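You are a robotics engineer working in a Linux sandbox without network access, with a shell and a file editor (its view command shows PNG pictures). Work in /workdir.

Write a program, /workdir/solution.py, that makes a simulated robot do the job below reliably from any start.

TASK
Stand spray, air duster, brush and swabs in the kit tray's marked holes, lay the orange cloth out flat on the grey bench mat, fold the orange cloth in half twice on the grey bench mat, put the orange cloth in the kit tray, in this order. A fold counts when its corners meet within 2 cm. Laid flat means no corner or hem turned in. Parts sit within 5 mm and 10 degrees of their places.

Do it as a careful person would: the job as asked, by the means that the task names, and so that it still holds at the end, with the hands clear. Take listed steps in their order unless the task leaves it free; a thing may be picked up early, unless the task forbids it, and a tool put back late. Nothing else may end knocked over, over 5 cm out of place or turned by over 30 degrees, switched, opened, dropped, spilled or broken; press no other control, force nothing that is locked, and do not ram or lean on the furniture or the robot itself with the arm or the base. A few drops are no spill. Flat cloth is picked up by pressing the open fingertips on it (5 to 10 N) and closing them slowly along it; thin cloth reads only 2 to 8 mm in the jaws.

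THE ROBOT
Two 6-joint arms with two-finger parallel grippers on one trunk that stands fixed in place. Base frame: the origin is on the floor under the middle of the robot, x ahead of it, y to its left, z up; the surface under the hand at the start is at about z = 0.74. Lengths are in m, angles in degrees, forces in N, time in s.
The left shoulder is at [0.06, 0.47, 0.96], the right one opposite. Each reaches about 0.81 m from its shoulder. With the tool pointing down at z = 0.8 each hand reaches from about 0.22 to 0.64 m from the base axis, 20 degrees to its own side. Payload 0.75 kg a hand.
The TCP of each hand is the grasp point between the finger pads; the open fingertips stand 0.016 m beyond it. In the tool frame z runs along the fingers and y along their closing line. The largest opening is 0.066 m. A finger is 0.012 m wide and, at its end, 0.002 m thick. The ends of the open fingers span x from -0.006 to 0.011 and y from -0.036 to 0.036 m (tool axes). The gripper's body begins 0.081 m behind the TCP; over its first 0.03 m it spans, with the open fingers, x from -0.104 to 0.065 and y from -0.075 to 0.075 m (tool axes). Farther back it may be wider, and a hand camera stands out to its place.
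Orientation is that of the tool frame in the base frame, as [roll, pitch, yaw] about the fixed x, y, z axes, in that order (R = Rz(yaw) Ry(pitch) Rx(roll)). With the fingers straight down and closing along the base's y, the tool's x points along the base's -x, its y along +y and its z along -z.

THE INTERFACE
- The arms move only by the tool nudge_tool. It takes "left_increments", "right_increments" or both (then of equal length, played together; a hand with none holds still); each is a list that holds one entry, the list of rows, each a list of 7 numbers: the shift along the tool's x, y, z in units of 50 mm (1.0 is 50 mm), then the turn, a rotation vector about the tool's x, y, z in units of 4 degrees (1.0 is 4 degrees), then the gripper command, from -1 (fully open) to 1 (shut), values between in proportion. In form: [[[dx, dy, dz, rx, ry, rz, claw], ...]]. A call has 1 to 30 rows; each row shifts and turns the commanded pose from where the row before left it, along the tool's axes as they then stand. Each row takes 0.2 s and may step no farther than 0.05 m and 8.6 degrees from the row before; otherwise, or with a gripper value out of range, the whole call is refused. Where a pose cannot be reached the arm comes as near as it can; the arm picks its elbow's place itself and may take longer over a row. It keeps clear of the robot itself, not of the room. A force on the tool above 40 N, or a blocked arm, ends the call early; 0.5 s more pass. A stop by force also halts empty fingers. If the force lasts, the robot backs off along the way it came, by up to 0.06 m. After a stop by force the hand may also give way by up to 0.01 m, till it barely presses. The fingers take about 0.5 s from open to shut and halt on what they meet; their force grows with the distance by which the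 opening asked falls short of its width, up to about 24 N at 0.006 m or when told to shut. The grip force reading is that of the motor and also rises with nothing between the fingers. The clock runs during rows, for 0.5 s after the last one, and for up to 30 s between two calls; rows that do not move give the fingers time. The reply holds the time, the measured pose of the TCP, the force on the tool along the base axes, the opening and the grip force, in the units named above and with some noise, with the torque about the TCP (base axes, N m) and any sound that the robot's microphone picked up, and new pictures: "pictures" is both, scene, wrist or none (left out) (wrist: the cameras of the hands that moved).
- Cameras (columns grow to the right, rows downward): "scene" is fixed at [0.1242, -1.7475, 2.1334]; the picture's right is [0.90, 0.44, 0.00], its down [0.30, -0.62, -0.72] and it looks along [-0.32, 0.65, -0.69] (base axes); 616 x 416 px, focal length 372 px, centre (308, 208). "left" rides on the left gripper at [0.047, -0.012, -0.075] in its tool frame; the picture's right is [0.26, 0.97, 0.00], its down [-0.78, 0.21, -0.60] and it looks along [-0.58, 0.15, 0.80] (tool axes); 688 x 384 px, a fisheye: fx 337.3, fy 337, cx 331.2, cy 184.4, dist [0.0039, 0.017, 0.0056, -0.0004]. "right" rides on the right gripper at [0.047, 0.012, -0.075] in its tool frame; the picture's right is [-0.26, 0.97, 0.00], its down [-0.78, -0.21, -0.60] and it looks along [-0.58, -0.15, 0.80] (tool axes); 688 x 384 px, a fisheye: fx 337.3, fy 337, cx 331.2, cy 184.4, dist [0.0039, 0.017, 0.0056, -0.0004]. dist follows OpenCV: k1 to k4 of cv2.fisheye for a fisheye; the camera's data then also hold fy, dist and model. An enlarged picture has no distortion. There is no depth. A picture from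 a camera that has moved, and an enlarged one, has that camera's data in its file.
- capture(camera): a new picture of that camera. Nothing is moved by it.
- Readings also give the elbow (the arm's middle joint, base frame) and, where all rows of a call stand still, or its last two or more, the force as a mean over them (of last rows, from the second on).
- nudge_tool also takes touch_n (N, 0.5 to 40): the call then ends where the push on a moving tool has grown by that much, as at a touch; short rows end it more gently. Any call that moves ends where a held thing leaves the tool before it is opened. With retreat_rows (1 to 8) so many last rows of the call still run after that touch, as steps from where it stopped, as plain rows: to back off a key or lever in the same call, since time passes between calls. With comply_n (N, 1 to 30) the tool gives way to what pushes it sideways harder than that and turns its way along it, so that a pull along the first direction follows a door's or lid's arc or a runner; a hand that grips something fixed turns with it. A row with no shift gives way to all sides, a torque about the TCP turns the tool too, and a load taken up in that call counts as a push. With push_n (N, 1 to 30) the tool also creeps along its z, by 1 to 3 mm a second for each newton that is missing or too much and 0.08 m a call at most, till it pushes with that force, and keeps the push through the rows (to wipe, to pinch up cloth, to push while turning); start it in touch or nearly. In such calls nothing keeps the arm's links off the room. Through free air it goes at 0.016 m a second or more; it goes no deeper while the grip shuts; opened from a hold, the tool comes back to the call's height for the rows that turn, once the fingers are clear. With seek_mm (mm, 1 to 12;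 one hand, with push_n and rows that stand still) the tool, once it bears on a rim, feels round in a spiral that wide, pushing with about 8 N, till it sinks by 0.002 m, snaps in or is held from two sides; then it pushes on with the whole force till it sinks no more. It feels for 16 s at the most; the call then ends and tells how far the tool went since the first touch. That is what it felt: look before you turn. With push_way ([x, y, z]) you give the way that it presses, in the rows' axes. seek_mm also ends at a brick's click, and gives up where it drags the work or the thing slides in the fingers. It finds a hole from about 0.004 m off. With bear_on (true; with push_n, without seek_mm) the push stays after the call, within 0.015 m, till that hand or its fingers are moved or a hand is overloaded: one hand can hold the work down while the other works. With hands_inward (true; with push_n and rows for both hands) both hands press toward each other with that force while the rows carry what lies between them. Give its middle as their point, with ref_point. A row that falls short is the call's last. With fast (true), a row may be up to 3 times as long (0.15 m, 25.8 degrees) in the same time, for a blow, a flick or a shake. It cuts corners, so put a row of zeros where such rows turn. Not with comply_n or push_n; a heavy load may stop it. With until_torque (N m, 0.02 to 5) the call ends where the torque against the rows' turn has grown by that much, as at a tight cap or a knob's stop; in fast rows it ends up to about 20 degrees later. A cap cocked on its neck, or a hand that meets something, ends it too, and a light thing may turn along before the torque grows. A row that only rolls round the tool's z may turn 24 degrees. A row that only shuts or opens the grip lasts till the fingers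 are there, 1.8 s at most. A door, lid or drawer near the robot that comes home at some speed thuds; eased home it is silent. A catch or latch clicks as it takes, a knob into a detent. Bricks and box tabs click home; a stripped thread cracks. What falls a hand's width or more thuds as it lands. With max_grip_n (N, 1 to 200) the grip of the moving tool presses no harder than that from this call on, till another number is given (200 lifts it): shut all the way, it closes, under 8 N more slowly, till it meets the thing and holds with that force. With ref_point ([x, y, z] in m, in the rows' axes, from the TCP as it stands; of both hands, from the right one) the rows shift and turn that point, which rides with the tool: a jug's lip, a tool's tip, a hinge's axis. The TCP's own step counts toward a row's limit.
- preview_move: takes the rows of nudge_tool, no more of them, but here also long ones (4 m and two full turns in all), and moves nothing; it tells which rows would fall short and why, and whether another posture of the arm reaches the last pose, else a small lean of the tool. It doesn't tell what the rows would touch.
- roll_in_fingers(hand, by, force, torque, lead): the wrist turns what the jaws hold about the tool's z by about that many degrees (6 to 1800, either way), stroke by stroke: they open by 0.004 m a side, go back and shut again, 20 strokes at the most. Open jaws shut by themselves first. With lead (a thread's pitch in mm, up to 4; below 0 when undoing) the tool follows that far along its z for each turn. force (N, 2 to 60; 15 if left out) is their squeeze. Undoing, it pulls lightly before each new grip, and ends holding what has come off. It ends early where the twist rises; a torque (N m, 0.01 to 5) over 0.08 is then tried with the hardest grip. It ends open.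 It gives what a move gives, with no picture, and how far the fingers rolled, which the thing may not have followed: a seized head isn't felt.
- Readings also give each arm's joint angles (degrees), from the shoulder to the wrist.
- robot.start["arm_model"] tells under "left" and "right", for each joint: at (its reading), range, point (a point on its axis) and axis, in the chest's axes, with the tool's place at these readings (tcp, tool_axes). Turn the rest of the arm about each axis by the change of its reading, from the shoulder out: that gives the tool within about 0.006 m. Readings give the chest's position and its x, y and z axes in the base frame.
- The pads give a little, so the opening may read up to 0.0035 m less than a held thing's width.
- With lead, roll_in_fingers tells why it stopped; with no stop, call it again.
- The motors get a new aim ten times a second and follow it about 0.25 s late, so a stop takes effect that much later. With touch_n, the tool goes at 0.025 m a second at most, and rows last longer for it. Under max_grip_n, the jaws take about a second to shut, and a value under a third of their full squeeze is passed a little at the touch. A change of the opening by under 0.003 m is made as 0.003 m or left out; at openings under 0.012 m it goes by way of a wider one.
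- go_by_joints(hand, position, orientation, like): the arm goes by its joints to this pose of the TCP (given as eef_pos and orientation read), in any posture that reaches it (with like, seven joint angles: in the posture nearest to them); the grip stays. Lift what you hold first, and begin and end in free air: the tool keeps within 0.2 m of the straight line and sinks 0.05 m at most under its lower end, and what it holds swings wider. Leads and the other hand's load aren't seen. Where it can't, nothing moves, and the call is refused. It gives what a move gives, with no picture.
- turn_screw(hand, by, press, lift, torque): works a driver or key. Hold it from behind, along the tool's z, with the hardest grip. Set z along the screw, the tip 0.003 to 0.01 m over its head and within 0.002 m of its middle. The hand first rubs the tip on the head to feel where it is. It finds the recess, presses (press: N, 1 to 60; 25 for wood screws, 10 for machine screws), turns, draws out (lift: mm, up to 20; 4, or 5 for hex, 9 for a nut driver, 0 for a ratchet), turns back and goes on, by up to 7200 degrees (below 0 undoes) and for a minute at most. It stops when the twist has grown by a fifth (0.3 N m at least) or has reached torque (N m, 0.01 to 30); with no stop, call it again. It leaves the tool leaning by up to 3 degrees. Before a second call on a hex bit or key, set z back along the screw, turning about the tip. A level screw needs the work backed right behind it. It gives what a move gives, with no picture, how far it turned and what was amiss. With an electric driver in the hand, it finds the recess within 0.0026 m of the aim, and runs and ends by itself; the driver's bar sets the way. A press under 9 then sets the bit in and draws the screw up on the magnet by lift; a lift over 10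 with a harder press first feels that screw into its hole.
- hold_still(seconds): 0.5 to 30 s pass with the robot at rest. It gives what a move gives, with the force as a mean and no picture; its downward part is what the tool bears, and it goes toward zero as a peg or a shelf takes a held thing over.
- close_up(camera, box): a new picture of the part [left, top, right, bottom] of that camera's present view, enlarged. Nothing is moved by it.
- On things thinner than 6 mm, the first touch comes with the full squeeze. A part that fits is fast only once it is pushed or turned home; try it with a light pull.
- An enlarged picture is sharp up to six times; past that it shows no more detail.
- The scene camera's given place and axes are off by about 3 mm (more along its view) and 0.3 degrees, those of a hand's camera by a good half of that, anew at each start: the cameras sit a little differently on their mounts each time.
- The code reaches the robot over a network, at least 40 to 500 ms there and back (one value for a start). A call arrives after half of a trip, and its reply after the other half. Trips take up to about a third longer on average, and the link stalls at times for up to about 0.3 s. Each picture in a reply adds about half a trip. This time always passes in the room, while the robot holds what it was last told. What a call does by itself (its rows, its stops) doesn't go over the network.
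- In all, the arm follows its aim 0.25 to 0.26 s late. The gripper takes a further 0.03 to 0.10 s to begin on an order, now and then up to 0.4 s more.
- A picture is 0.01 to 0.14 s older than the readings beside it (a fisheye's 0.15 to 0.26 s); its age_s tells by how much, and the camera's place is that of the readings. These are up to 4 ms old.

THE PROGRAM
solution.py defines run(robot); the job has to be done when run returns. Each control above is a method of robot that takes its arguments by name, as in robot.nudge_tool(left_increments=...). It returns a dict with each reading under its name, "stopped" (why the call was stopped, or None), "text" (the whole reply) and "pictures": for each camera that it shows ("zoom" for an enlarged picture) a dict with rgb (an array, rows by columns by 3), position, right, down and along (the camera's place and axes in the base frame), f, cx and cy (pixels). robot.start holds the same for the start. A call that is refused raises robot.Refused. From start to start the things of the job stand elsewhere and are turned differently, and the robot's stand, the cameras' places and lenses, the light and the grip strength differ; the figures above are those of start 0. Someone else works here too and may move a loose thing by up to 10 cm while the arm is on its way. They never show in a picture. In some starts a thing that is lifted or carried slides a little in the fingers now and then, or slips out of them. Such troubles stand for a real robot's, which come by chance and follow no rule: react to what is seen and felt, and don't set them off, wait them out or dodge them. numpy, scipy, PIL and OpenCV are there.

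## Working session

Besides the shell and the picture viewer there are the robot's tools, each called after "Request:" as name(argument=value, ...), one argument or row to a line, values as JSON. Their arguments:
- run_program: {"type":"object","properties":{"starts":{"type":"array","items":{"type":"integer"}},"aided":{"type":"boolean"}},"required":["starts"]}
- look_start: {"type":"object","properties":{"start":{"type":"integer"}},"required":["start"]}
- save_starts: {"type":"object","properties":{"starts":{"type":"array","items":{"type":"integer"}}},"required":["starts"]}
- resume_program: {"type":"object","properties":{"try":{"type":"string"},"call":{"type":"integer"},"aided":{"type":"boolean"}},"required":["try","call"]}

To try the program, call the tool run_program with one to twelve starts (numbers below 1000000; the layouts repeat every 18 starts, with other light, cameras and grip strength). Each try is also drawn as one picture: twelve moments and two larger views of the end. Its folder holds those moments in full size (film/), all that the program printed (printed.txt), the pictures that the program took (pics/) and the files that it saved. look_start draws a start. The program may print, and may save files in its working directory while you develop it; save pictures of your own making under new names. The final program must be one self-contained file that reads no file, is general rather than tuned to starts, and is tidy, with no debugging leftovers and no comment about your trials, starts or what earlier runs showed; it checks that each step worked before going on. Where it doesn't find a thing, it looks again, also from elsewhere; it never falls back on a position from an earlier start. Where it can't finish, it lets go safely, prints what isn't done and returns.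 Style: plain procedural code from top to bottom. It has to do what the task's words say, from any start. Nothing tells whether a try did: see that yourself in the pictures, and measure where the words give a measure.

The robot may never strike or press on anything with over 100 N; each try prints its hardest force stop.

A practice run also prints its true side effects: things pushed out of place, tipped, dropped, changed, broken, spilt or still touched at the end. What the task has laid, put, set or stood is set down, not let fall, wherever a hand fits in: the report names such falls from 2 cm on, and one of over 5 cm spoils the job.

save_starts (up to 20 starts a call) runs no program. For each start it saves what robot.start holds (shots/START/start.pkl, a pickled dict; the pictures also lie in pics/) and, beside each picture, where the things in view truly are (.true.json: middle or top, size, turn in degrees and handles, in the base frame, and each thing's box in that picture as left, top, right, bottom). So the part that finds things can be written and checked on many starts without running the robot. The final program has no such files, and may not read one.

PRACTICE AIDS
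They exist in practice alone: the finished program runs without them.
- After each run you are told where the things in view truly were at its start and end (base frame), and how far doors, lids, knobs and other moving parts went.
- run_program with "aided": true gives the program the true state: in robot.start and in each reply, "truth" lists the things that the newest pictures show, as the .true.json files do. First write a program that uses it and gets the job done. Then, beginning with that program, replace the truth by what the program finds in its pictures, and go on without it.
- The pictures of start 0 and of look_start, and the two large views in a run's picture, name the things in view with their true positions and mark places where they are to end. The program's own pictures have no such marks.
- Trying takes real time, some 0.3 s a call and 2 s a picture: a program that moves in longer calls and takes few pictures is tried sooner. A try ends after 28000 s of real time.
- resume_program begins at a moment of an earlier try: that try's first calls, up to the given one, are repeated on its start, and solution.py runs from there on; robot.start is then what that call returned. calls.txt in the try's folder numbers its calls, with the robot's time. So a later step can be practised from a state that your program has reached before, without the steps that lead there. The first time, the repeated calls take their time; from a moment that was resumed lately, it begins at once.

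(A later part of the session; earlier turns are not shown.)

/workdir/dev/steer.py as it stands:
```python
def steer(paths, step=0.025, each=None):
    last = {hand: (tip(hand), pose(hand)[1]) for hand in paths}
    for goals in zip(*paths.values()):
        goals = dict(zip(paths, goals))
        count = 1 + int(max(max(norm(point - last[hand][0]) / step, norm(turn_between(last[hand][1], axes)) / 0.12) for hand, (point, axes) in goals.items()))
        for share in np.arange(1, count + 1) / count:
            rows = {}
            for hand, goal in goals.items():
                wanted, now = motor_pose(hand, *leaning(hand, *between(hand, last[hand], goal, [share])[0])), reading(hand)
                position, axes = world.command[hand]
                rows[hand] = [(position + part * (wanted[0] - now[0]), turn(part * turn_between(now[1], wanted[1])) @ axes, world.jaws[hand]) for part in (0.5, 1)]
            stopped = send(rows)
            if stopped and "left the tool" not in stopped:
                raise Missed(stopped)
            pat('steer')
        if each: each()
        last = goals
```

```bash
cd /workdir; cat dev/src/p10*.py dev/src/p20*.py dev/src/p60*.py
```

```text
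"""Stands four cleaning things in the kit tray, spreads the cloth, folds it twice and stows it.

The arms' readings are first calibrated against the mat's edges and the tray's holes; all
places below are in that corrected base frame.
"""
from itertools import combinations, permutations, product
from types import SimpleNamespace as Bag

import cv2
import numpy as np
from scipy.ndimage import gaussian_filter1d, maximum_filter1d
from scipy.optimize import least_squares
from scipy.spatial.transform import Rotation

# ---------------------------------------------------------------- dimensions (m)

HANDS = ("left", "right")
SIDE = {"left": 1, "right": -1}
OTHER = {"left": "right", "right": "left"}
SHOULDER = {hand: np.array([0.06, 0.47 * SIDE[hand], 0.96]) for hand in HANDS}
UPPER_ARM, FOREARM, HAND_LENGTH = 0.3059, 0.300, 0.1997
JOINT_RANGE = np.array([(-175, 175), (-182, -8.8), (-9, 166), (-175, 175), (-105, 126), (-175, 175)])
TIP = 0.016
OPEN = 0.066
UP = np.array([0.0, 0.0, 1.0])
DOWN = np.diag([-1.0, 1.0, -1.0])

TABLE = 0.74
MAT_HALF = (0.3411, 0.3718)
TRAY_HALF = (0.155, 0.111)
RACK_TOP = TABLE + 0.0344
RACK_X = (0.072, 0.1517)
RACK_HALF_WIDTH = 0.1075
TRAY_FLOOR = TABLE + 0.004
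BASIN_X, BASIN_HALF = -0.04, (0.11, 0.106)
HOLE_X = 0.1163
HOLES = {"spray": (0.0787, 0.0161), "air duster": (0.0228, 0.0196),
         "brush": (-0.0314, 0.0095), "swabs": (-0.0795, 0.0130)}
PLATFORM_FRONT, PLATFORM_Z = 0.185, (0.79, 0.848)

# Each item is a cylinder with a coloured band and a cap; its colour goes up to "dyed", and it is
# gripped at "grip" over its foot.
ITEMS = {"spray": Bag(radius=0.0153, band=(0.0135, 0.0689), dyed=0.068, cap=0.009, height=0.110, grip=0.060),
         "air duster": Bag(radius=0.0188, band=(0.0055, 0.0912), dyed=0.091, cap=0.012, height=0.124, grip=0.074),
         "brush": Bag(radius=0.0088, band=(0.0005, 0.0649), dyed=0.064, cap=0.009, height=0.097, grip=0.059),
         "swabs": Bag(radius=0.0122, band=(0.007, 0.0649), dyed=0.086, cap=0.013, height=0.086, grip=0.062)}

# Colours: direction in the plane of blueness and greenness, how narrow it is, and the least strength.
COLOURS = {"spray": (-1, 2.5, 0.15), "air duster": (200, 4.0, 0.15), "brush": (88, 2.0, 0.33),
           "swabs": (287, 2.0, 0.11), "cloth": (177, 2.2, 0.22)}
# Close to, an item also mirrors the cloth, so its colour is taken less narrowly.
HELD_COLOURS = {"spray": (-1, 1.2, 0.15), "air duster": (200, 4.0, 0.15), "brush": (98, 0.7, 0.33),
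                "swabs": (275, 0.7, 0.14)}

# Spread of an arm's reading errors: six joint zeros, the shift and lean of its foot, and the
# shift and turn of its camera on the mount.
ERROR_SPREAD = np.r_[np.radians([0.8, 0.8, 0.8, 3, 3, 3]), [0.012] * 3, [0.006] * 2,
                     [0.0018] * 3, [0.003] * 3]
JOINT_PLAY = np.radians(0.07)

world = Bag()


class Failed(Exception):
    """A step of the job can't be done."""


class Missed(Failed):
    """One go at a step came to nothing; after a new look it can be tried again."""


# ---------------------------------------------------------------- geometry

def unit(vector):
    vector = np.asarray(vector, float)
    return vector / np.maximum(np.linalg.norm(vector, axis=-1, keepdims=True), 1e-12)


def norm(vector):
    return np.linalg.norm(vector, axis=-1)


def turn(rotation_vector):
    return cv2.Rodrigues(np.array(rotation_vector, float))[0]


def turn_between(first, second):
    """Rotation vector, in base axes, that takes one orientation to the other."""
    return Rotation.from_matrix(second @ first.T).as_rotvec()


def tilt_to(axis):
    """The least rotation that takes the vertical to an axis."""
    return turn(unit(np.cross(UP, axis)) * np.arccos(np.clip(axis[2], -1, 1)))


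def heading(degrees):
    return np.array([np.cos(np.radians(degrees)), np.sin(np.radians(degrees)), 0.0])


def bearing(vector):
    return np.degrees(np.arctan2(vector[1], vector[0]))


def at_height(point, z):
    return np.array([point[0], point[1], z])


def tool(yaw=0.0, pitch=0.0, roll=0.0):
    """Fingers down, the camera looking toward yaw; pitch swings the tips that way, roll to its left."""
    return Rotation.from_euler("xyz", [roll, -pitch, yaw], degrees=True).as_matrix() @ DOWN


def tool_angles(hand, axes):
    """Yaw, pitch and roll of the tool, the yaw within the range of the hand's wrist."""
    roll, pitch, yaw = Rotation.from_matrix(axes @ DOWN).as_euler("xyz", degrees=True)
    middle = -45 * SIDE[hand]
    return np.array([(yaw - middle + 180) % 360 - 180 + middle, -pitch, roll])


def between(hand, first, second, shares):
    """Poses on the straight way from one pose to another."""
    start, end = tool_angles(hand, first[1]), tool_angles(hand, second[1])
    return [(first[0] + share * (second[0] - first[0]), tool(*(start + share * (end - start)))) for share in shares]


def to_base(frame, points):
    """Points given in a frame (x, y, turn about the vertical), in base coordinates."""
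    return np.asarray(points, float) @ turn(UP * frame[2]).T + [frame[0], frame[1], 0]


def to_frame(frame, points):
    return (np.asarray(points, float) - [frame[0], frame[1], 0]) @ turn(UP * frame[2])


# ---------------------------------------------------------------- the arms' kinematics

def posture(hand, position, axes):
    """Joint angles, joint axes and points on them that bring the tool to a pose, elbow up."""
    shoulder = SHOULDER[hand]
    wrist = position - HAND_LENGTH * axes[:, 2]
    span = wrist - shoulder
    reach = norm(span)
    out = unit(at_height(span, 0))
    across = np.array([-out[1], out[0], 0])
    bend = (UPPER_ARM ** 2 + reach ** 2 - FOREARM ** 2) / (2 * UPPER_ARM * reach)
    rise = np.arctan2(span[2], span @ out) + np.arccos(np.clip(bend, -1, 1))
    elbow = shoulder + UPPER_ARM * (np.cos(rise) * out + np.sin(rise) * UP)
    forearm = unit(wrist - elbow)
    hinge = unit(np.cross(forearm, axes[:, 2]))
    angles = np.degrees([
        np.arctan2(out[1], out[0]), -rise, rise - np.arctan2(forearm[2], forearm @ out),
        np.arctan2(np.cross(across, hinge) @ forearm, across @ hinge),
        np.arccos(np.clip(forearm @ axes[:, 2], -1, 1)),
        np.arctan2(np.cross(hinge, axes[:, 1]) @ axes[:, 2], hinge @ axes[:, 1])])
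    return Bag(angles=angles, reach=reach, elbow=elbow, wrist=wrist,
               axes=np.array([UP, across, across, forearm, hinge, axes[:, 2]]),
               points=np.array([shoulder, shoulder, elbow, wrist, wrist, wrist]))


def correction(hand, arm, play=0.0):
    """Rotation and shift that take what is read in a posture to where it truly is."""
    error = world.error[hand]
    rotation = turn([error[9], error[10], 0])
    shift = SHOULDER[hand] - rotation @ SHOULDER[hand] + error[6:9]
    for axis, point, angle in zip(arm.axes, arm.points, error[:6] + play):
        step = turn(axis * angle)
        shift = shift + rotation @ (point - step @ point)
        rotation = rotation @ step
    return rotation, shift


def true_pose(hand, position, axes):
    rotation, shift = correction(hand, posture(hand, position, axes))
    return rotation @ position + shift, rotation @ axes


def motor_pose(hand, position, axes):
    """The pose to ask for so that the tool truly gets to this one."""
    asked = position, axes
    for _ in range(3):
        rotation, shift = correction(hand, posture(hand, *asked))
        asked = rotation.T @ (position - shift), rotation.T @ axes
    return asked


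def ease(hand, position, axes):
    """How far a pose is from the arm's limits, in degrees of joint travel; below 0 it is out of reach."""
    arm = posture(hand, np.asarray(position, float), axes)
    if arm.reach > UPPER_ARM + FOREARM:
        return -20 - 1000 * (arm.reach - UPPER_ARM - FOREARM)
    room = np.minimum(arm.angles - JOINT_RANGE[:, 0], JOINT_RANGE[:, 1] - arm.angles)
    return min(room[1], (room[[0, 3, 4, 5]] - 6).min(), (arm.angles[2] - 20) / 2, arm.angles[4] - 15)


# ---------------------------------------------------------------- moving

def reading(hand):
    axes = Rotation.from_euler("xyz", world.reply[hand + "_orientation"], degrees=True).as_matrix()
    return np.array(world.reply[hand + "_eef_pos"], float), axes


def pose(hand):
    return true_pose(hand, *reading(hand))


def opening(hand):
    return world.reply[hand + "_width"]


def force(hand):
    return np.array(world.reply.get(hand + "_mean force", world.reply[hand + "_wrist_force"]), float)


def claw(width):
    return float(np.clip(1 - 2 * width / OPEN, -1, 1))


def send(rows, **options):
    """Plays rows of (position, axes, opening) in motor terms. Returns why it stopped, or None."""
    for first in range(0, len(next(iter(rows.values()))), 30):
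        increments = {}
        for hand, poses in rows.items():
            steps = []
            for position, axes, width in poses[first:first + 30]:
                last_position, last_axes = world.command[hand]
                shift = last_axes.T @ (position - last_position) / 0.05
                twist = Rotation.from_matrix(last_axes.T @ axes).as_rotvec(degrees=True) / 4
                steps.append([*map(float, shift), *map(float, twist), claw(width)])
                world.command[hand], world.jaws[hand] = (position, axes), width
            increments[hand + "_increments"] = [steps]
        world.reply = world.robot.nudge_tool(**increments, **options)
        stopped = world.reply["stopped"]
        if stopped or "out of reach" in world.reply["text"]:
            for hand in rows:
                world.command[hand] = reading(hand)
                if not stopped:
                    recommand(hand, *reading(hand))
            return stopped or "out of reach"
    return None


def recommand(hand, position, axes):
    """Makes the commanded pose known again by asking for a pose close by as a whole."""
    try:
        world.reply = world.robot.go_by_joints(
            hand=hand, position=position.tolist(), like=list(world.reply[hand + "_joint angles"]),
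            orientation=Rotation.from_matrix(axes).as_euler("xyz", degrees=True).tolist())
        world.command[hand] = reading(hand) if world.reply["stopped"] else (position, axes)
    except world.robot.Refused:
        world.command[hand] = reading(hand)


def move(paths, step=0.035, rest=0, **options):
    """Takes one hand or both through lists of true poses, leg by leg together, in straight lines."""
    rows = {hand: [] for hand in paths}
    last = dict(world.command)
    for leg in range(max(len(path) for path in paths.values())):
        goals = {hand: path[min(leg, len(path) - 1)] for hand, path in paths.items()}
        goals = {hand: motor_pose(hand, np.asarray(goal[0], float), goal[1]) for hand, goal in goals.items()}
        count = 1
        for hand, goal in goals.items():
            yaw, pitch, roll = abs(tool_angles(hand, goal[1]) - tool_angles(hand, last[hand][1]))
            count = max(count, int(np.ceil(norm(goal[0] - last[hand][0]) / step)),
                        int(np.ceil((np.hypot(yaw, pitch) + roll) / min(8.0, 3 + 150 * step))))
        for hand, goal in goals.items():
            rows[hand] += [(*row, world.jaws[hand])
                           for row in between(hand, last[hand], goal, np.arange(1, count + 1) / count)]
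        last.update(goals)
    return send({hand: poses + poses[-1:] * rest for hand, poses in rows.items()}, **options)


def settle(goals, within=0.001, tries=4):
    """Takes up the joints' friction until the hands are at their goals."""
    for _ in range(tries):
        rows = {}
        for hand, (position, axes) in goals.items():
            wanted, now = motor_pose(hand, np.asarray(position, float), axes), reading(hand)
            shift, twist = wanted[0] - now[0], turn_between(now[1], wanted[1])
            if norm(shift) > within or norm(twist) > 10 * within:
                shift *= min(1, 0.02 / norm(shift))
                twist *= min(1, 0.05 / max(norm(twist), 1e-9))
                position, axes = world.command[hand]
                rows[hand] = [(position + shift, turn(twist) @ axes, world.jaws[hand])]
        if not rows or send(rows):
            return


def press(hand, newtons, widths, **options):
    """Presses straight down while the jaws go through these openings. Call rise() afterwards."""
    down = [float(part) for part in pose(hand)[1].T @ -UP]
    stopped = send({hand: [(*world.command[hand], width) for width in widths]}, push_n=newtons, push_way=down, **options)
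    if not stopped:
        world.command[hand] = reading(hand)[0] - 0.002 * newtons * UP, world.command[hand][1]
    return stopped


def rise(hand, goal, step=0.015):
    """Moves off after pressing, which leaves the commanded pose unknown, and makes it known again."""
    stopped = move({hand: [goal]}, step)
    position, axes = motor_pose(hand, *goal)
    if not stopped and norm(position - reading(hand)[0]) < 0.04:
        recommand(hand, position, axes)
    return stopped


def set_jaws(widths, rows=1, rest=0, **options):
    """Opens or shuts the jaws of one hand or both over some rows."""
    return send({hand: [(*world.command[hand], value) for value in
                        [*np.linspace(world.jaws[hand], width, rows + 1)[1:], *[width] * rest]]
                 for hand, width in widths.items()}, **options)


# ---------------------------------------------------------------- seeing the cloth

CLOTH = 0.315
CELL = 0.002
OVERVIEW = (40, 0, 630, 60)


def silhouette(views, z):
    """The cloth's outline at a height, anticlockwise and a cell apart, with how far inside it each cell is; or None."""
    reach = np.add(MAT_HALF, 0.1)
    grid = level_grid(world.mat[:2] - reach, world.mat[:2] + reach, z, CELL)
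    votes, seen = cloth_votes(views, grid)
    mask = cv2.morphologyEx((votes > 0.7).astype(np.uint8), cv2.MORPH_OPEN, np.ones((3, 3)))
    contours = cv2.findContours(mask, cv2.RETR_EXTERNAL, cv2.CHAIN_APPROX_NONE)[0]
    contour = max(contours, key=cv2.contourArea, default=None)
    if contour is None or cv2.contourArea(contour) * CELL ** 2 < 0.002:
        return None
    mask = cv2.drawContours(np.zeros_like(mask), [contour], -1, 1, -1)
    points = gaussian_filter1d(grid[contour[:, 0, 1], contour[:, 0, 0]], 0.8, axis=0, mode="wrap")
    if np.cross(points, np.roll(points, -1, 0))[:, 2].sum() < 0:
        points = points[::-1]
    lengths = np.cumsum(norm(points - np.roll(points, 1, 0)))
    outline = np.column_stack([np.interp(np.arange(0, lengths[-1], CELL), lengths, part, period=lengths[-1])
                               for part in (*points.T[:2], np.full(len(points), TABLE))])
    return Bag(outline=outline, origin=grid[0, 0], depth=cv2.distanceTransform(mask, cv2.DIST_L2, 5) * CELL,
               middle=at_height(grid[mask > 0].mean(0), TABLE), cover=mask.sum() * (CELL / CLOTH) ** 2,
               whole=seen[cv2.dilate(mask, np.ones((7, 7))) > 0].all(), z=z)


def depth_in(shape, points):
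    return sample(shape.depth, (points - shape.origin)[..., 1::-1] / CELL)


def bends(shape, arm):
    """By how many degrees the outline turns left at each point, between stretches of this length."""
    ahead, behind = (np.roll(shape.outline, -way * round(arm / CELL), 0) - shape.outline for way in (1, -1))
    return np.degrees(np.arctan2(np.cross(ahead, behind)[:, 2], -(ahead * behind).sum(1)))


def squareness(shape):
    """How much each point of the outline is like a corner of the cloth lying flat, from 0 to 1."""
    return np.exp(-sum(((bends(shape, arm) - angle) / 30) ** 2 for arm, angle in ((0.014, 80), (0.04, 87))))


def likely_hems(shape):
    """Stretches of the outline that may be hems, the likeliest first: their two ends and their length."""
    bend, square, count = bends(shape, 0.018), squareness(shape), len(shape.outline)
    tips = np.flatnonzero((bend > 40) & (bend == maximum_filter1d(bend, 21, mode="wrap")))
    stretches = [(first, last, 0.0) for first, last in permutations(tips, 2)]
    stretches += [(tip - back, tip - back + 100, 0.03) for tip in tips for back in (0, 100)]
    hems = []
    for first, last, doubt in stretches:
        ends = np.array([first, last]) % count
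        chord, arc = norm(np.subtract(*shape.outline[ends])), (last - first) % count * CELL
        if 0.1 < chord < CLOTH + 0.03 and arc < CLOTH + 0.07:
            score = chord - 0.7 * (arc - chord) - 3 * max(chord - CLOTH - 0.008, 0) + 0.03 * square[ends].sum() - doubt
            hems.append(Bag(score=score, ends=shape.outline[ends], length=min(arc + 0.015, CLOTH)))
    return sorted(hems, key=lambda hem: -hem.score)


def four_corners(shape):
    """The outline as a quadrangle, from the near right corner on: corners, sides, and how it departs from them."""
    angle = (cv2.minAreaRect(shape.outline[:, :2].astype(np.float32))[2] + 45) % 90 - 45
    indices = [np.argmax(shape.outline @ heading(angle + way)) for way in (225, 315, 45, 135)]
    corners = shape.outline[indices]
    sides = np.roll(corners, -1, 0) - corners
    bulges = [np.cross(np.roll(shape.outline, -first, 0)[:(last - first) % len(shape.outline) + 1] - corner, unit(side))[:, 2]
              for first, last, corner, side in zip(indices, np.roll(indices, -1), corners, sides)]
    return Bag(corners=corners, turned=angle, sides=norm(sides), diagonals=norm(corners[:2] - corners[2:]),
               bends=maximum_filter1d(bends(shape, 0.016), 5, mode="wrap")[indices],
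               dent=-min(map(min, bulges)), bulge=max(map(max, bulges)))
```

```bash
cd /workdir; cat dev/devtools.py; cat dev/build.py; cat dev/lg.py; cat dev/looks.py; cat dev/r_fold2.py dev/r_cloth.py; cat dev/queue.txt; ls runs | tail -20
```

```text
# ================================================================ DEV TOOLS
import os, pickle, time
np.set_printoptions(suppress=True, linewidth=200, precision=4)
DEV = Bag(cap=8, log=None, truth={}, calls=0, scene=None, looks=[], start=None)


def log(*items):
    if DEV.log is None:
        DEV.log = open('log.txt', 'w')
    now = getattr(world, 'reply', {}).get('time_s', 0)
    print('[%d %.0f]' % (DEV.calls, now), *[np.round(x, 4).tolist() if isinstance(x, np.ndarray) else round(float(x), 4) if isinstance(x, (float, np.floating)) else x for x in items], file=DEV.log, flush=True)


class Spy:
    def __init__(self, robot):
        self.inner, self.start, self.Refused = robot, robot.start, robot.Refused
        self.note(robot.start)
        if 'truth' in robot.start and 'kit tray' not in DEV.truth:
            self.note(robot.capture(camera='scene'))
        DEV.start = int(os.getcwd().rsplit('start', 1)[1].split('_')[0]) if 'start' in os.getcwd() else -1
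        DEV.scene = robot.start.get('pictures', {}).get('scene')
        if DEV.scene is None:
            DEV.scene = robot.capture(camera='scene')['pictures']['scene']

    def note(self, reply):
        for thing in reply.get('truth', []):
            DEV.truth['basin' if thing['name'] == 'kit tray' and 'top' in thing else thing['name']] = thing

    def __getattr__(self, name):
        def call(**kw):
            reply = getattr(self.inner, name)(**kw)
            DEV.calls += 1
            self.note(reply)
            if reply.get('stopped'):
                log('STOP', reply['stopped'])
            if name in ('nudge_tool', 'go_by_joints'):
                extra = [l for l in reply['text'].split('\n') if not l.startswith(('left_', 'right_', 'time_s', 'chest', 'stopped', 'truth', 'stops so far')) and 'joints allow' not in l]
                if extra: log('TEXT', ' | '.join(extra)[:400])
            if name == 'close_up':
                picture = reply['pictures']['zoom']
                state = {k: getattr(world, k, None) for k in ('error', 'mat', 'tray', 'filled', 'cast', 'places', 'held')}
                os.makedirs('looks', exist_ok=True)
                with open('looks/%04d_%s.pkl' % (DEV.calls, kw['camera']), 'wb') as f:
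                    pickle.dump(dict(camera=kw['camera'], picture={k: v for k, v in picture.items() if k != 'rgb'},
                                     png=cv2.imencode('.png', np.asarray(picture['rgb'])[..., ::-1], [cv2.IMWRITE_PNG_COMPRESSION, 1])[1],
                                     reply={k: v for k, v in world.reply.items() if k not in ('pictures', 'text', 'truth')},
                                     state=state, truth=dict(DEV.truth), tag=getattr(DEV, 'tag', '')), f)
            return reply
        return call


def gauge():
    if not hasattr(DEV, 'gauge') or getattr(DEV, 'offline', False):
        DEV.gauge = (world.tray[0], world.tray[1], world.mat[2]), at_height(DEV.truth['kit tray']['centre'], 0) - [0, 0.0012, 0]
    return DEV.gauge


def mine(points):
    """True base-frame points in my calibrated frame."""
    return to_base(gauge()[0], np.asarray(points, float) - gauge()[1])


def theirs(points):
    return to_frame(gauge()[0], points) + gauge()[1]


def film(centre=(0.42, 0.0, 0.88), half=0.28, tag=''):
    s = DEV.scene
    d = np.array(centre) - s['position']; z = d @ s['along']
    u, v = s['cx'] + s['f'] * (d @ s['right']) / z, s['cy'] + s['f'] * (d @ s['down']) / z
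    w = s['f'] * half / z
    DEV.tag = tag
    world.robot.close_up(camera='scene', box=[float(max(0, u - w * 1.48)), float(max(0, v - w)), float(min(616, u + w * 1.48)), float(min(416, v + w))])
    DEV.tag = ''
    t = DEV.truth.get('orange cloth')
    if t and world.tray is not None:
        log(tag, 'cloth', np.round(mine(t['own_corners']), 3), t['lies_open'], t['top_z'])


def cached_calibration():
    name = '/workdir/dev/cache/%d.pkl' % DEV.start
    if os.path.exists(name):
        world.error, world.mat, world.tray, world.cast = pickle.load(open(name, 'rb'))
        return None
    views = calibrate()
    log('calibrated', world.debug, world.mat, world.tray)
    pickle.dump((world.error, world.mat, world.tray, world.cast), open('cal.pkl', 'wb'))
    return views


def resumed(robot):
    begin(Spy(robot))
    cached_calibration()
    for hand in HANDS:
        world.jaws[hand] = opening(hand) if opening(hand) > 0.012 else 0.0
        recommand(hand, *reading(hand))


def truth_now():
    t = DEV.truth.get('orange cloth')
    return (np.round(mine(t['own_corners']) * 1000).astype(int).tolist(), t['lies_open'], t['top_z']) if t else None


def report(shape):
    if shape is None: return log('REPORT none')
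    q = four_corners(shape); t = DEV.truth.get('orange cloth'); mm = lambda v: np.round(np.asarray(v) * 1000).astype(int).tolist()
    log('SEEN cover %.2f' % shape.cover, 'mid', mm(shape.middle[:2]), 'sides', mm(q.sides), 'diag', mm(q.diagonals), 'bends', q.bends.round().astype(int), 'dent', mm(q.dent), 'bulge', mm(q.bulge), 'turn %.0f' % q.turned, '' if shape.whole else 'PART')
    if t:
        c = mine(t['own_corners'])
        log('  TRUE', t['lies_open'], 'top', t['top_z'], 'sides', mm(norm((c - np.roll(c, -1, 0))[:, :2])), 'diag', mm(norm((c[:2] - c[2:])[:, :2])), mm(c), 'SPREAD %d' % mm(norm(c[:, None, :2] - c[:, :2]).max()) if t['lies_open'] < 0.36 else '')


def stock():
    world.filled = set(ITEMS)
    world.places = {name: (hole_point(name, TRAY_FLOOR), UP) for name in ITEMS}


def pat(tag=''):
    t = DEV.truth.get('orange cloth')
    c = mine(t['own_corners']) * 1000
    if not hasattr(DEV, 'order'): DEV.order = list(range(4))
    c = c[DEV.order]
    m = c.mean(0)
    log('PAT', tag, 'K', m.round().astype(int).tolist(), 'x', (c - m)[:, 0].round().astype(int).tolist(), 'y', (c - m)[:, 1].round().astype(int).tolist(), 'z', (c[:, 2] - TABLE * 1000).round().astype(int).tolist(),
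        'SPREAD %d' % norm(c[:, None, :2] - c[:, :2]).max(), t['lies_open'], t['top_z'], 'tips', [(tip(h) * 1000).round().astype(int).tolist() for h in HANDS])


def variant():
    name = '/workdir/dev/queue.txt'
    items = open(name).read().split('\n')
    open(name, 'w').write('\n'.join(items[1:]))
    log('VARIANT', items[0])
    return eval(items[0])
import sys, glob, os
# build.py out [final] extra_files...
out=sys.argv[1]; final='final' in sys.argv
extra=[a for a in sys.argv[2:] if a!='final']
txt=''.join(open(f).read() for f in sorted(glob.glob('/workdir/dev/src/p*.py')))
if final:
    txt=''.join(l for l in txt.splitlines(True) if '#DEV' not in l).rstrip()+'\n'
else:
    txt+=open('/workdir/dev/devtools.py').read()
txt+=''.join('\n'+open(f).read() for f in extra)
compile(txt,out,'exec')
open(out,'w').write(txt)
import sys,re
# lg.py run [skip-regex] [from] [n]
skip=sys.argv[2] if len(sys.argv)>2 else 'stock|aim'
a=int(sys.argv[3]) if len(sys.argv)>3 else 0; n=int(sys.argv[4]) if len(sys.argv)>4 else 80
out=[]
for l in open('/workdir/runs/%s/log.txt'%sys.argv[1]):
    m=re.match(r'\[(\d+) ',l)
    if m and int(m.group(1))<a or re.search(skip,l): continue
    out.append(re.sub(r'(\d*[1-9]\d*\.\d)\d+(?=[,\]])',r'\1',re.sub(r'(0\.\d\d\d)\d+',r'\1',l.rstrip())).replace(', ',' ')[:220])
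print('\n'.join(out[:n]))
# looks.py run cols size calls...   montage of saved looks
import sys, glob, pickle, cv2, numpy as np
cols,size=int(sys.argv[1]),int(sys.argv[2]); ims=[]; run=None
for a in sys.argv[3:]:
    if 'start' in a: run=a; continue
    fs=sorted(glob.glob('/workdir/runs/%s/looks/*.pkl'%run))
    if '-' in a:
        lo,hi=a.split(':')[0].split('-'); cam=a.split(':')[1] if ':' in a else ''
        fs=[f for f in fs if int(lo)<=int(f.split('/')[-1][:4])<=int(hi) and cam in f.split('/')[-1]]
    else: fs=[f for f in fs if int(f.split('/')[-1][:4])==int(a)]
    for f in fs:
        d=pickle.load(open(f,'rb')); im=cv2.imdecode(d['png'],1)
        if im.shape[1]>im.shape[0]:
            c=(im.shape[1]-im.shape[0])//2; im=im[:,c:c+im.shape[0]]
        im=cv2.resize(im,(size,size),interpolation=cv2.INTER_AREA)
        cv2.putText(im,'%s %s %s'%(run.split('start')[1],f.split('/')[-1][:6],d.get('tag','')),(4,16),0,0.5,(0,255,255),1,cv2.LINE_AA); ims.append(im)
ims+=[np.zeros_like(ims[0])]*(-len(ims)%cols)
cv2.imwrite('/workdir/pics/m.png',np.vstack([np.hstack(ims[i:i+cols]) for i in range(0,len(ims),cols)]))
def run(robot):
    resumed(robot)
    stock()
    try:
        shape = see_cloth((0.42, 0.06), 2, 0.42)
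        log('folded_once', folded_once(shape))
        shape = fold_second(shape)
        log('folded_twice', folded_twice(shape))
        shape = draw_into_tray(shape, heading(225))
        log("END", shape is not None and in_tray(shape), shape is not None and folded_twice(shape))
    except Failed as e:
        print('FAILED', e); log('FAILED', e)
def run(robot):
    resumed(robot)
    stock()
    try:
        put_cloth_away()
    except Failed as e:
        print('FAILED', e); log('FAILED', e)
052_start4
053_start4
054_start4
055_start4
056_start4
057_start4
058_start4
059_start4
060_start4
061_start4
062_start4
063_start4
064_start4
065_start4
066_start4
067_start4
068_start4
069_start4
070_start4
071_start4
```

```bash
cd /workdir; grep -v "PAT steer" runs/070_start4/log.txt | cut -c1-260; echo; cat runs/069_start4/log.txt | cut -c1-220; tail -3 runs/070_start4/calls.txt | cut -c1-200; cat runs/070_start4/printed.txt | tail -5
```

```text
[2 480] VARIANT dict(lay=dict(fast=[(0.605, 0.94, 0, 20, 18), (0.585, 0.94, 0, 20, 18)], way=[(0.57, 0.895, 0, 20, 18), (0.44, 0.775, 0, 35, 15), (0.41, 0.76, 0.004, 40, 15), (0.395, 0.753, 0.012, 40, 15), (0.37, 0.748, 0.014, 40, 15), (0.355, 0.748, 0.014, 40
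[2 480] PAT hang K [556, 117, 766] x [-18, -14, 14, 19] y [-1, -2, -1, 4] z [28, 22, 19, 33] SPREAD 37 0.1 0.924 tips [[556, 104, 904], [556, -28, 899]]
[3 481] PAT fast K [606, 98, 776] x [-18, -15, 13, 20] y [-3, -1, 1, 3] z [37, 31, 31, 44] SPREAD 37 0.11 0.945 tips [[599, 106, 915], [599, -25, 927]]
[4 482] PAT fast K [590, 115, 775] x [-20, -15, 15, 20] y [-1, -2, 1, 2] z [37, 31, 30, 43] SPREAD 39 0.11 0.933 tips [[582, 106, 914], [581, -26, 913]]
[29 503] PAT released K [485, 127, 751] x [-2, 2, 3, -3] y [-3, 0, 1, 2] z [3, 8, 14, 19] SPREAD 6 0.27 0.772 tips [[331, 119, 784], [346, -45, 778]]

[2 495] VARIANT dict(stow=dict(drift=0.65, way=[(-0.02, 0.22, 0.785), (-0.035, 0.15, 0.81), (-0.035, 0.06, 0.81), (-0.035, 0.0, 0.78), (-0.035, -0.025, 0.757), (-0.035, -0.05, 0.755)]))
[5 502] SEEN cover 0.27 mid [419, 37] sides [162, 157, 152, 155] diag [219, 224] bends [67, 70, 73, 82] dent 0 bulge 5 turn 3 
[5 502]   TRUE 0.27 top 0.77 sides [14, 2, 5, 11] diag [15, 3] [[485, 107, 743], [489, 120, 743], [491, 121, 752], [487, 118, 758]] SPREAD 15
[5 502] PAT before K [488, 116, 749] x [-3, 1, 3, -1] y [-9, 3, 4, 2] z [3, 3, 12, 18] SPREAD 15 0.27 0.77 tips [[413, 132, 969], [416, -57, 972]]
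[15 515] swept 0.0079 [6.1118, 37.2841, 10.1771] [-3.4, -7.7, 11.4]
[15 515] PAT swept K [488, 116, 750] x [-2, 1, 3, -3] y [-9, 4, 4, 2] z [3, 3, 13, 19] SPREAD 13 0.24 0.785 tips [[319, 299, 1016], [431, -6, 750]]
[17 516] PAT steer K [489, 109, 751] x [-4, 2, 4, -3] y [-3, 3, 1, -1] z [3, 6, 14, 20] SPREAD 9 0.24 0.786 tips [[319, 299, 1016], [420, -14, 752]]
[18 517] PAT steer K [488, 82, 751] x [-3, 3, 4, -3] y [3, 1, -2, -2] z [3, 8, 14, 20] SPREAD 8 0.23 0.8 tips [[319, 299, 1016], [394, -20, 767]]
[19 517]  cloth [[0.485, 0.085, 0.743], [0.491, 0.084, 0.748], [0.492, 0.081, 0.754], [0.485, 0.08, 0.76]] 0.23 0.8
[20 518] PAT steer K [483, 63, 751] x [-3, 3, 4, -3] y [3, 0, -2, -1] z [3, 8, 14, 20] SPREAD 8 0.22 0.816 tips [[319, 299, 1016], [387, -34, 784]]
[21 519] PAT steer K [479, 38, 751] x [-2, 3, 3, -4] y [3, 0, -2, -1] z [3, 8, 14, 20] SPREAD 7 0.23 0.815 tips [[319, 299, 1016], [375, -51, 783]]
[22 520] PAT steer K [470, 12, 751] x [-2, 3, 3, -3] y [3, 0, -2, -1] z [3, 8, 14, 20] SPREAD 7 0.22 0.817 tips [[319, 299, 1016], [355, -62, 785]]
[23 522] PAT steer K [460, -10, 751] x [-2, 3, 3, -4] y [3, 0, -2, 0] z [3, 8, 14, 20] SPREAD 7 0.22 0.819 tips [[319, 299, 1016], [340, -73, 788]]
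[24 522]  cloth [[0.458, -0.007, 0.743], [0.463, -0.01, 0.748], [0.463, -0.012, 0.754], [0.456, -0.01, 0.76]] 0.22 0.819
[25 523] PAT steer K [446, -28, 751] x [-2, 3, 3, -3] y [3, 0, -2, 0] z [3, 8, 14, 20] SPREAD 7 0.22 0.826 tips [[319, 300, 1016], [332, -96, 795]]
[26 524] PAT steer K [435, -47, 751] x [-3, 3, 3, -3] y [3, 0, -2, 0] z [3, 8, 14, 20] SPREAD 7 0.21 0.834 tips [[319, 300, 1016], [328, -119, 803]]
[27 525] PAT steer K [424, -71, 751] x [-3, 3, 4, -3] y [2, 0, -2, 1] z [3, 8, 14, 20] SPREAD 8 0.2 0.842 tips [[319, 300, 1016], [323, -143, 811]]
[28 525]  cloth [[0.421, -0.069, 0.743], [0.427, -0.071, 0.748], [0.428, -0.073, 0.754], [0.421, -0.07, 0.76]] 0.2 0.842
[29 526] PAT steer K [417, -86, 751] x [-3, 2, 3, -3] y [2, 0, -2, 0] z [3, 8, 14, 20] SPREAD 7 0.2 0.842 tips [[319, 300, 1016], [322, -167, 811]]
[30 527] PAT steer K [412, -99, 751] x [-3, 2, 4, -3] y [2, 0, -2, 0] z [3, 8, 14, 20] SPREAD 7 0.2 0.842 tips [[319, 300, 1016], [322, -189, 811]]
[31 528] PAT steer K [405, -110, 751] x [-3, 3, 4, -4] y [2, 0, -2, 0] z [3, 8, 14, 20] SPREAD 8 0.21 0.842 tips [[319, 300, 1016], [322, -211, 811]]
[32 529] PAT steer K [402, -126, 751] x [-4, 2, 5, -3] y [3, -1, -2, -1] z [3, 7, 13, 21] SPREAD 10 0.21 0.843 tips [[318, 300, 1016], [323, -233, 811]]
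[33 529]  cloth [[0.398, -0.123, 0.743], [0.404, -0.127, 0.747], [0.407, -0.129, 0.753], [0.399, -0.127, 0.761]] 0.21 0.843
[34 530] PAT steer K [402, -145, 755] x [-4, 1, 5, -2] y [3, -2, -2, 0] z [3, 8, 20, 29] SPREAD 10 0.21 0.832 tips [[319, 300, 1017], [321, -253, 802]]
[35 531] PAT steer K [402, -161, 769] x [-5, 1, 5, -1] y [3, 0, -2, -2] z [12, 23, 36, 44] SPREAD 11 0.22 0.824 tips [[319, 300, 1017], [323, -273, 792]]
[36 532] PAT steer K [402, -187, 776] x [-5, 2, 6, -3] y [6, 0, -4, -2] z [31, 32, 37, 46] SPREAD 14 0.21 0.814 tips [[319, 300, 1017], [324, -294, 783]]
[37 532]  cloth [[0.397, -0.182, 0.771], [0.404, -0.187, 0.772], [0.408, -0.191, 0.777], [0.399, -0.19, 0.786]] 0.21 0.814
[38 534] PAT steer K [401, -191, 774] x [-5, 2, 6, -3] y [6, 0, -4, -2] z [29, 29, 34, 43] SPREAD 14 0.22 0.801 tips [[319, 300, 1017], [323, -305, 770]]
[39 535] PAT steer K [400, -194, 768] x [-5, 2, 6, -4] y [6, 1, -3, -3] z [23, 24, 28, 37] SPREAD 14 0.23 0.791 tips [[319, 300, 1017], [324, -314, 760]]
[40 535]  cloth [[0.394, -0.188, 0.763], [0.402, -0.193, 0.764], [0.406, -0.197, 0.768], [0.396, -0.197, 0.777]] 0.23 0.791
[41 536] PAT steer K [395, -206, 755] x [-4, 2, 6, -5] y [9, 1, -3, -6] z [7, 10, 17, 25] SPREAD 15 0.24 0.787 tips [[318, 300, 1017], [323, -336, 755]]
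[42 536]  cloth [[0.391, -0.197, 0.747], [0.397, -0.205, 0.75], [0.401, -0.209, 0.757], [0.39, -0.212, 0.765]] 0.24 0.787
[44 540] PAT released K [395, -208, 755] x [-4, 3, 6, -5] y [10, 2, -3, -8] z [7, 10, 18, 25] SPREAD 18 0.26 0.773 tips [[318, 300, 1017], [314, -357, 803]]
[46 542] SEEN cover 0.27 mid [324, -281] sides [153, 161, 152, 155] diag [212, 227] bends [45, 60, 62, 74] dent 0 bulge 10 turn -1 
[46 542]   TRUE 0.26 top 0.773 sides [11, 6, 12, 18] diag [17, 12] [[390, -198, 747], [397, -206, 750], [401, -211, 758], [390, -216, 765]] SPREAD 18
[46 542] PAT end K [395, -208, 755] x [-4, 3, 6, -5] y [10, 2, -3, -8] z [7, 10, 18, 25] SPREAD 18 0.26 0.773 tips [[318, 300, 1017], [271, -337, 1031]]
372 501.2 s close_up
373 502.8 s nudge_tool
374 502.9 s close_up
```

View /workdir/pics/m.png

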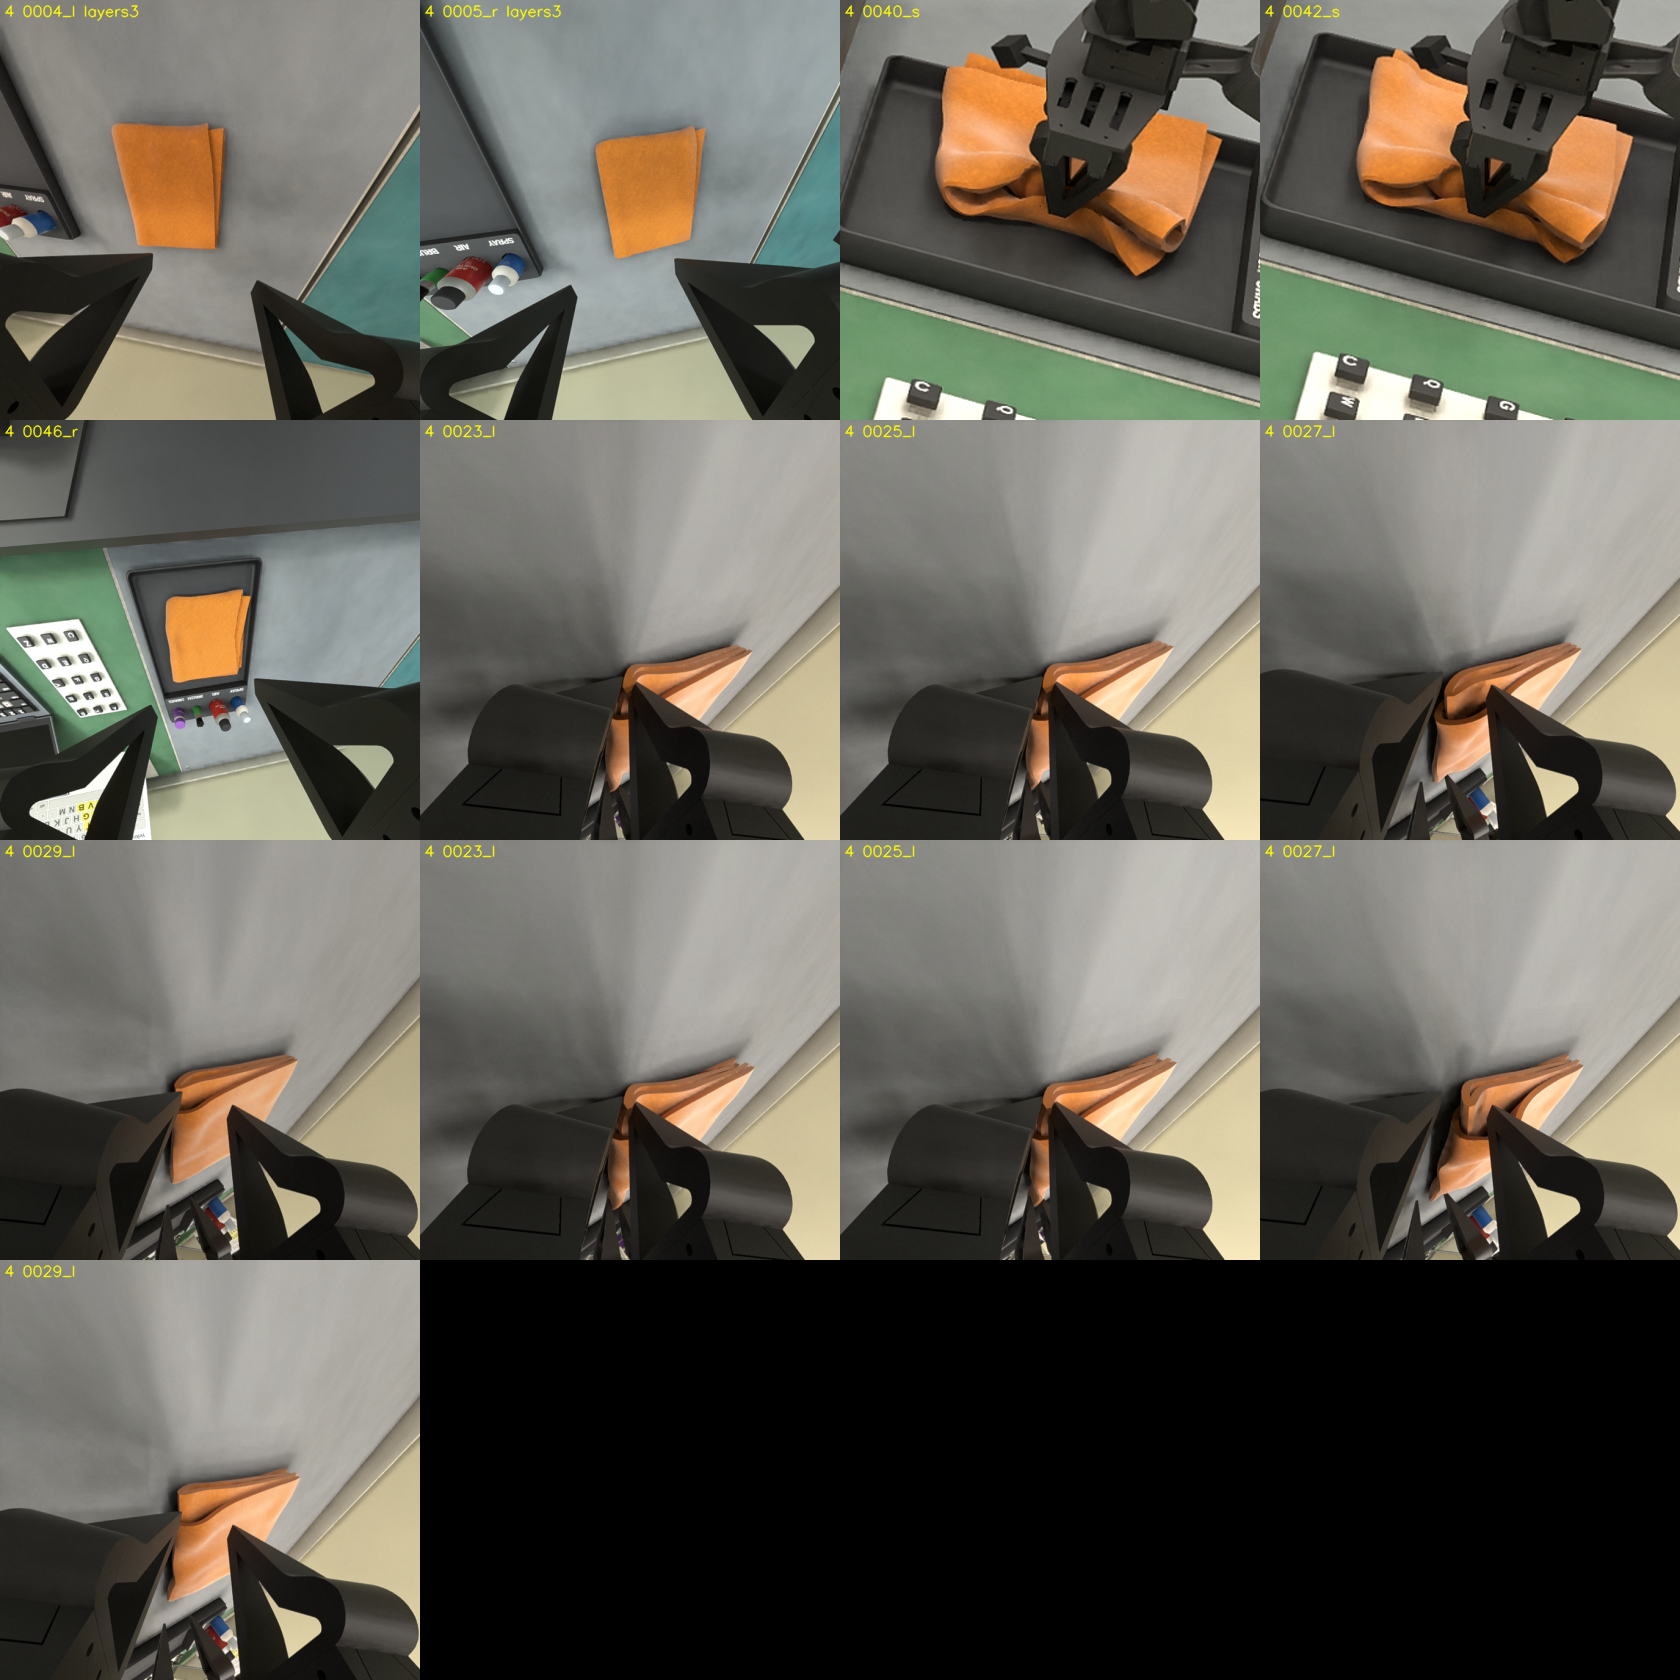

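```bash
cd /workdir
cat > dev/queue.txt <<'E'
dict(stow=dict(drift=0.8, way=[(-0.02, 0.22, 0.785), (-0.035, 0.15, 0.81), (-0.035, 0.06, 0.81), (-0.035, 0.0, 0.785), (-0.035, -0.03, 0.762), (-0.035, -0.062, 0.757)]))
dict(stow=dict(drift=0.95, inset=0.014, way=[(-0.02, 0.22, 0.785), (-0.035, 0.15, 0.81), (-0.035, 0.06, 0.81), (-0.035, 0.0, 0.785), (-0.035, -0.03, 0.762), (-0.035, -0.062, 0.757)]))
dict(stow=dict(drift=0.65, way=[(-0.02, 0.22, 0.785), (-0.035, 0.15, 0.81), (-0.035, 0.06, 0.81), (-0.035, 0.0, 0.80), (-0.035, -0.03, 0.785), (-0.035, -0.062, 0.77)]))
E
python3 dev/build.py solution.py dev/steer.py dev/e35.py
```

```text
(no output)
```

Request:
resume_program(
  try="070_start4",
  call=374,
  aided=true,
)

```text
start 4: the program ran to its end; ended at 555 s after 49 calls; force stops 0; side effects: none; picture: runs/072_start4/film.png
truly, at the start (base frame, m): screen spray bottle middle [0.259, 0.098, 0.795], turned 136.0 degrees; air duster can middle [0.602, 0.207, 0.802], turned -110.0 degrees; keyboard brush middle [0.29, 0.163, 0.788], turned -58.0 degrees; swab tube middle [0.378, 0.142, 0.783], turned -144.0 degrees; orange cloth middle [0.449, -0.031, 0.759], its own corners [[0.348, 0.009, 0.767], [0.433, -0.053, 0.743], [0.527, -0.183, 0.748], [0.535, 0.1, 0.745]], 38% lying open; grey bench mat top [0.484, -0.048, 0.74], turned -90.0 degrees; kit tray top [0.315, -0.29, 0.744], turned -90.0 degrees; kit tray middle [0.355, -0.29, 0.757], turned -90.0 degrees
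truly, at the end (base frame, m): screen spray bottle middle [0.473, -0.211, 0.799], turned 98.0 degrees; air duster can middle [0.471, -0.267, 0.806], turned -105.0 degrees; keyboard brush middle [0.471, -0.323, 0.792], turned -67.0 degrees; swab tube middle [0.471, -0.371, 0.787], turned -132.0 degrees; orange cloth middle [0.315, -0.295, 0.757], its own corners [[0.375, -0.196, 0.747], [0.382, -0.216, 0.751], [0.386, -0.224, 0.759], [0.378, -0.221, 0.764]], 27% lying open; kit tray top [0.315, -0.29, 0.744], turned -90.0 degrees; kit tray middle [0.355, -0.29, 0.757], turned -90.0 degrees; key cap middle [0.275, -0.527, 0.757], turned 0.0 degrees; key cap middle [0.315, -0.527, 0.757], turned -90.0 degrees; key cap middle [0.355, -0.527, 0.757], turned -90.0 degrees; key cap middle [0.395, -0.527, 0.757], turned -90.0 degrees; key cap middle [0.275, -0.565, 0.757], turned -90.0 degrees; key cap middle [0.315, -0.565, 0.757], turned -90.0 degrees; key cap middle [0.355, -0.565, 0.757], turned 0.0 degrees; key cap middle [0.435, -0.527, 0.757], turned -90.0 degrees; white drying board middle [0.355, -0.565, 0.749], turned -90.0 degrees
```

Request:
resume_program(
  try="070_start4",
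  call=374,
  aided=true,
)

```text
start 4: the program ran to its end; ended at 554 s after 48 calls; force stops 0; side effects: none; picture: runs/073_start4/film.png
truly, at the start (base frame, m): screen spray bottle middle [0.259, 0.098, 0.795], turned 136.0 degrees; air duster can middle [0.602, 0.207, 0.802], turned -110.0 degrees; keyboard brush middle [0.29, 0.163, 0.788], turned -58.0 degrees; swab tube middle [0.378, 0.142, 0.783], turned -144.0 degrees; orange cloth middle [0.449, -0.031, 0.759], its own corners [[0.348, 0.009, 0.767], [0.433, -0.053, 0.743], [0.527, -0.183, 0.748], [0.535, 0.1, 0.745]], 38% lying open; grey bench mat top [0.484, -0.048, 0.74], turned -90.0 degrees; kit tray top [0.315, -0.29, 0.744], turned -90.0 degrees; kit tray middle [0.355, -0.29, 0.757], turned -90.0 degrees
truly, at the end (base frame, m): screen spray bottle middle [0.473, -0.211, 0.799], turned 98.0 degrees; air duster can middle [0.471, -0.267, 0.806], turned -105.0 degrees; keyboard brush middle [0.471, -0.323, 0.792], turned -67.0 degrees; swab tube middle [0.471, -0.371, 0.787], turned -132.0 degrees; orange cloth middle [0.312, -0.261, 0.76], its own corners [[0.294, -0.125, 0.743], [0.308, -0.135, 0.753], [0.392, -0.225, 0.761], [0.384, -0.225, 0.774]], 32% lying open; kit tray top [0.315, -0.29, 0.744], turned -90.0 degrees; kit tray middle [0.355, -0.29, 0.757], turned -90.0 degrees; key cap middle [0.275, -0.527, 0.757], turned 0.0 degrees; key cap middle [0.315, -0.527, 0.757], turned -90.0 degrees; key cap middle [0.355, -0.527, 0.757], turned -90.0 degrees; key cap middle [0.395, -0.527, 0.757], turned -90.0 degrees; key cap middle [0.275, -0.565, 0.757], turned -90.0 degrees; key cap middle [0.315, -0.565, 0.757], turned -90.0 degrees; key cap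 middle [0.355, -0.565, 0.757], turned 0.0 degrees; key cap middle [0.435, -0.527, 0.757], turned -90.0 degrees; white drying board middle [0.355, -0.565, 0.749], turned -90.0 degrees
```

Request:
resume_program(
  try="070_start4",
  call=374,
  aided=true,
)

```text
start 4: the program ran to its end; ended at 553 s after 47 calls; force stops 0; side effects: none; picture: runs/074_start4/film.png
truly, at the start (base frame, m): screen spray bottle middle [0.259, 0.098, 0.795], turned 136.0 degrees; air duster can middle [0.602, 0.207, 0.802], turned -110.0 degrees; keyboard brush middle [0.29, 0.163, 0.788], turned -58.0 degrees; swab tube middle [0.378, 0.142, 0.783], turned -144.0 degrees; orange cloth middle [0.449, -0.031, 0.759], its own corners [[0.348, 0.009, 0.767], [0.433, -0.053, 0.743], [0.527, -0.183, 0.748], [0.535, 0.1, 0.745]], 38% lying open; grey bench mat top [0.484, -0.048, 0.74], turned -90.0 degrees; kit tray top [0.315, -0.29, 0.744], turned -90.0 degrees; kit tray middle [0.355, -0.29, 0.757], turned -90.0 degrees
truly, at the end (base frame, m): screen spray bottle middle [0.473, -0.211, 0.799], turned 98.0 degrees; air duster can middle [0.471, -0.267, 0.806], turned -105.0 degrees; keyboard brush middle [0.471, -0.323, 0.792], turned -67.0 degrees; swab tube middle [0.471, -0.371, 0.787], turned -132.0 degrees; orange cloth middle [0.316, -0.274, 0.761], its own corners [[0.315, -0.145, 0.762], [0.329, -0.149, 0.767], [0.387, -0.227, 0.777], [0.38, -0.228, 0.784]], 29% lying open; kit tray top [0.315, -0.29, 0.744], turned -90.0 degrees; kit tray middle [0.355, -0.29, 0.757], turned -90.0 degrees; key cap middle [0.275, -0.527, 0.757], turned 0.0 degrees; key cap middle [0.315, -0.527, 0.757], turned -90.0 degrees; key cap middle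 [0.355, -0.527, 0.757], turned -90.0 degrees; key cap middle [0.275, -0.565, 0.757], turned -90.0 degrees; key cap middle [0.395, -0.527, 0.757], turned -90.0 degrees; key cap middle [0.315, -0.565, 0.757], turned -90.0 degrees; key cap middle [0.355, -0.565, 0.757], turned 0.0 degrees; key cap middle [0.435, -0.527, 0.757], turned -90.0 degrees; white drying board middle [0.355, -0.565, 0.749], turned -90.0 degrees
```

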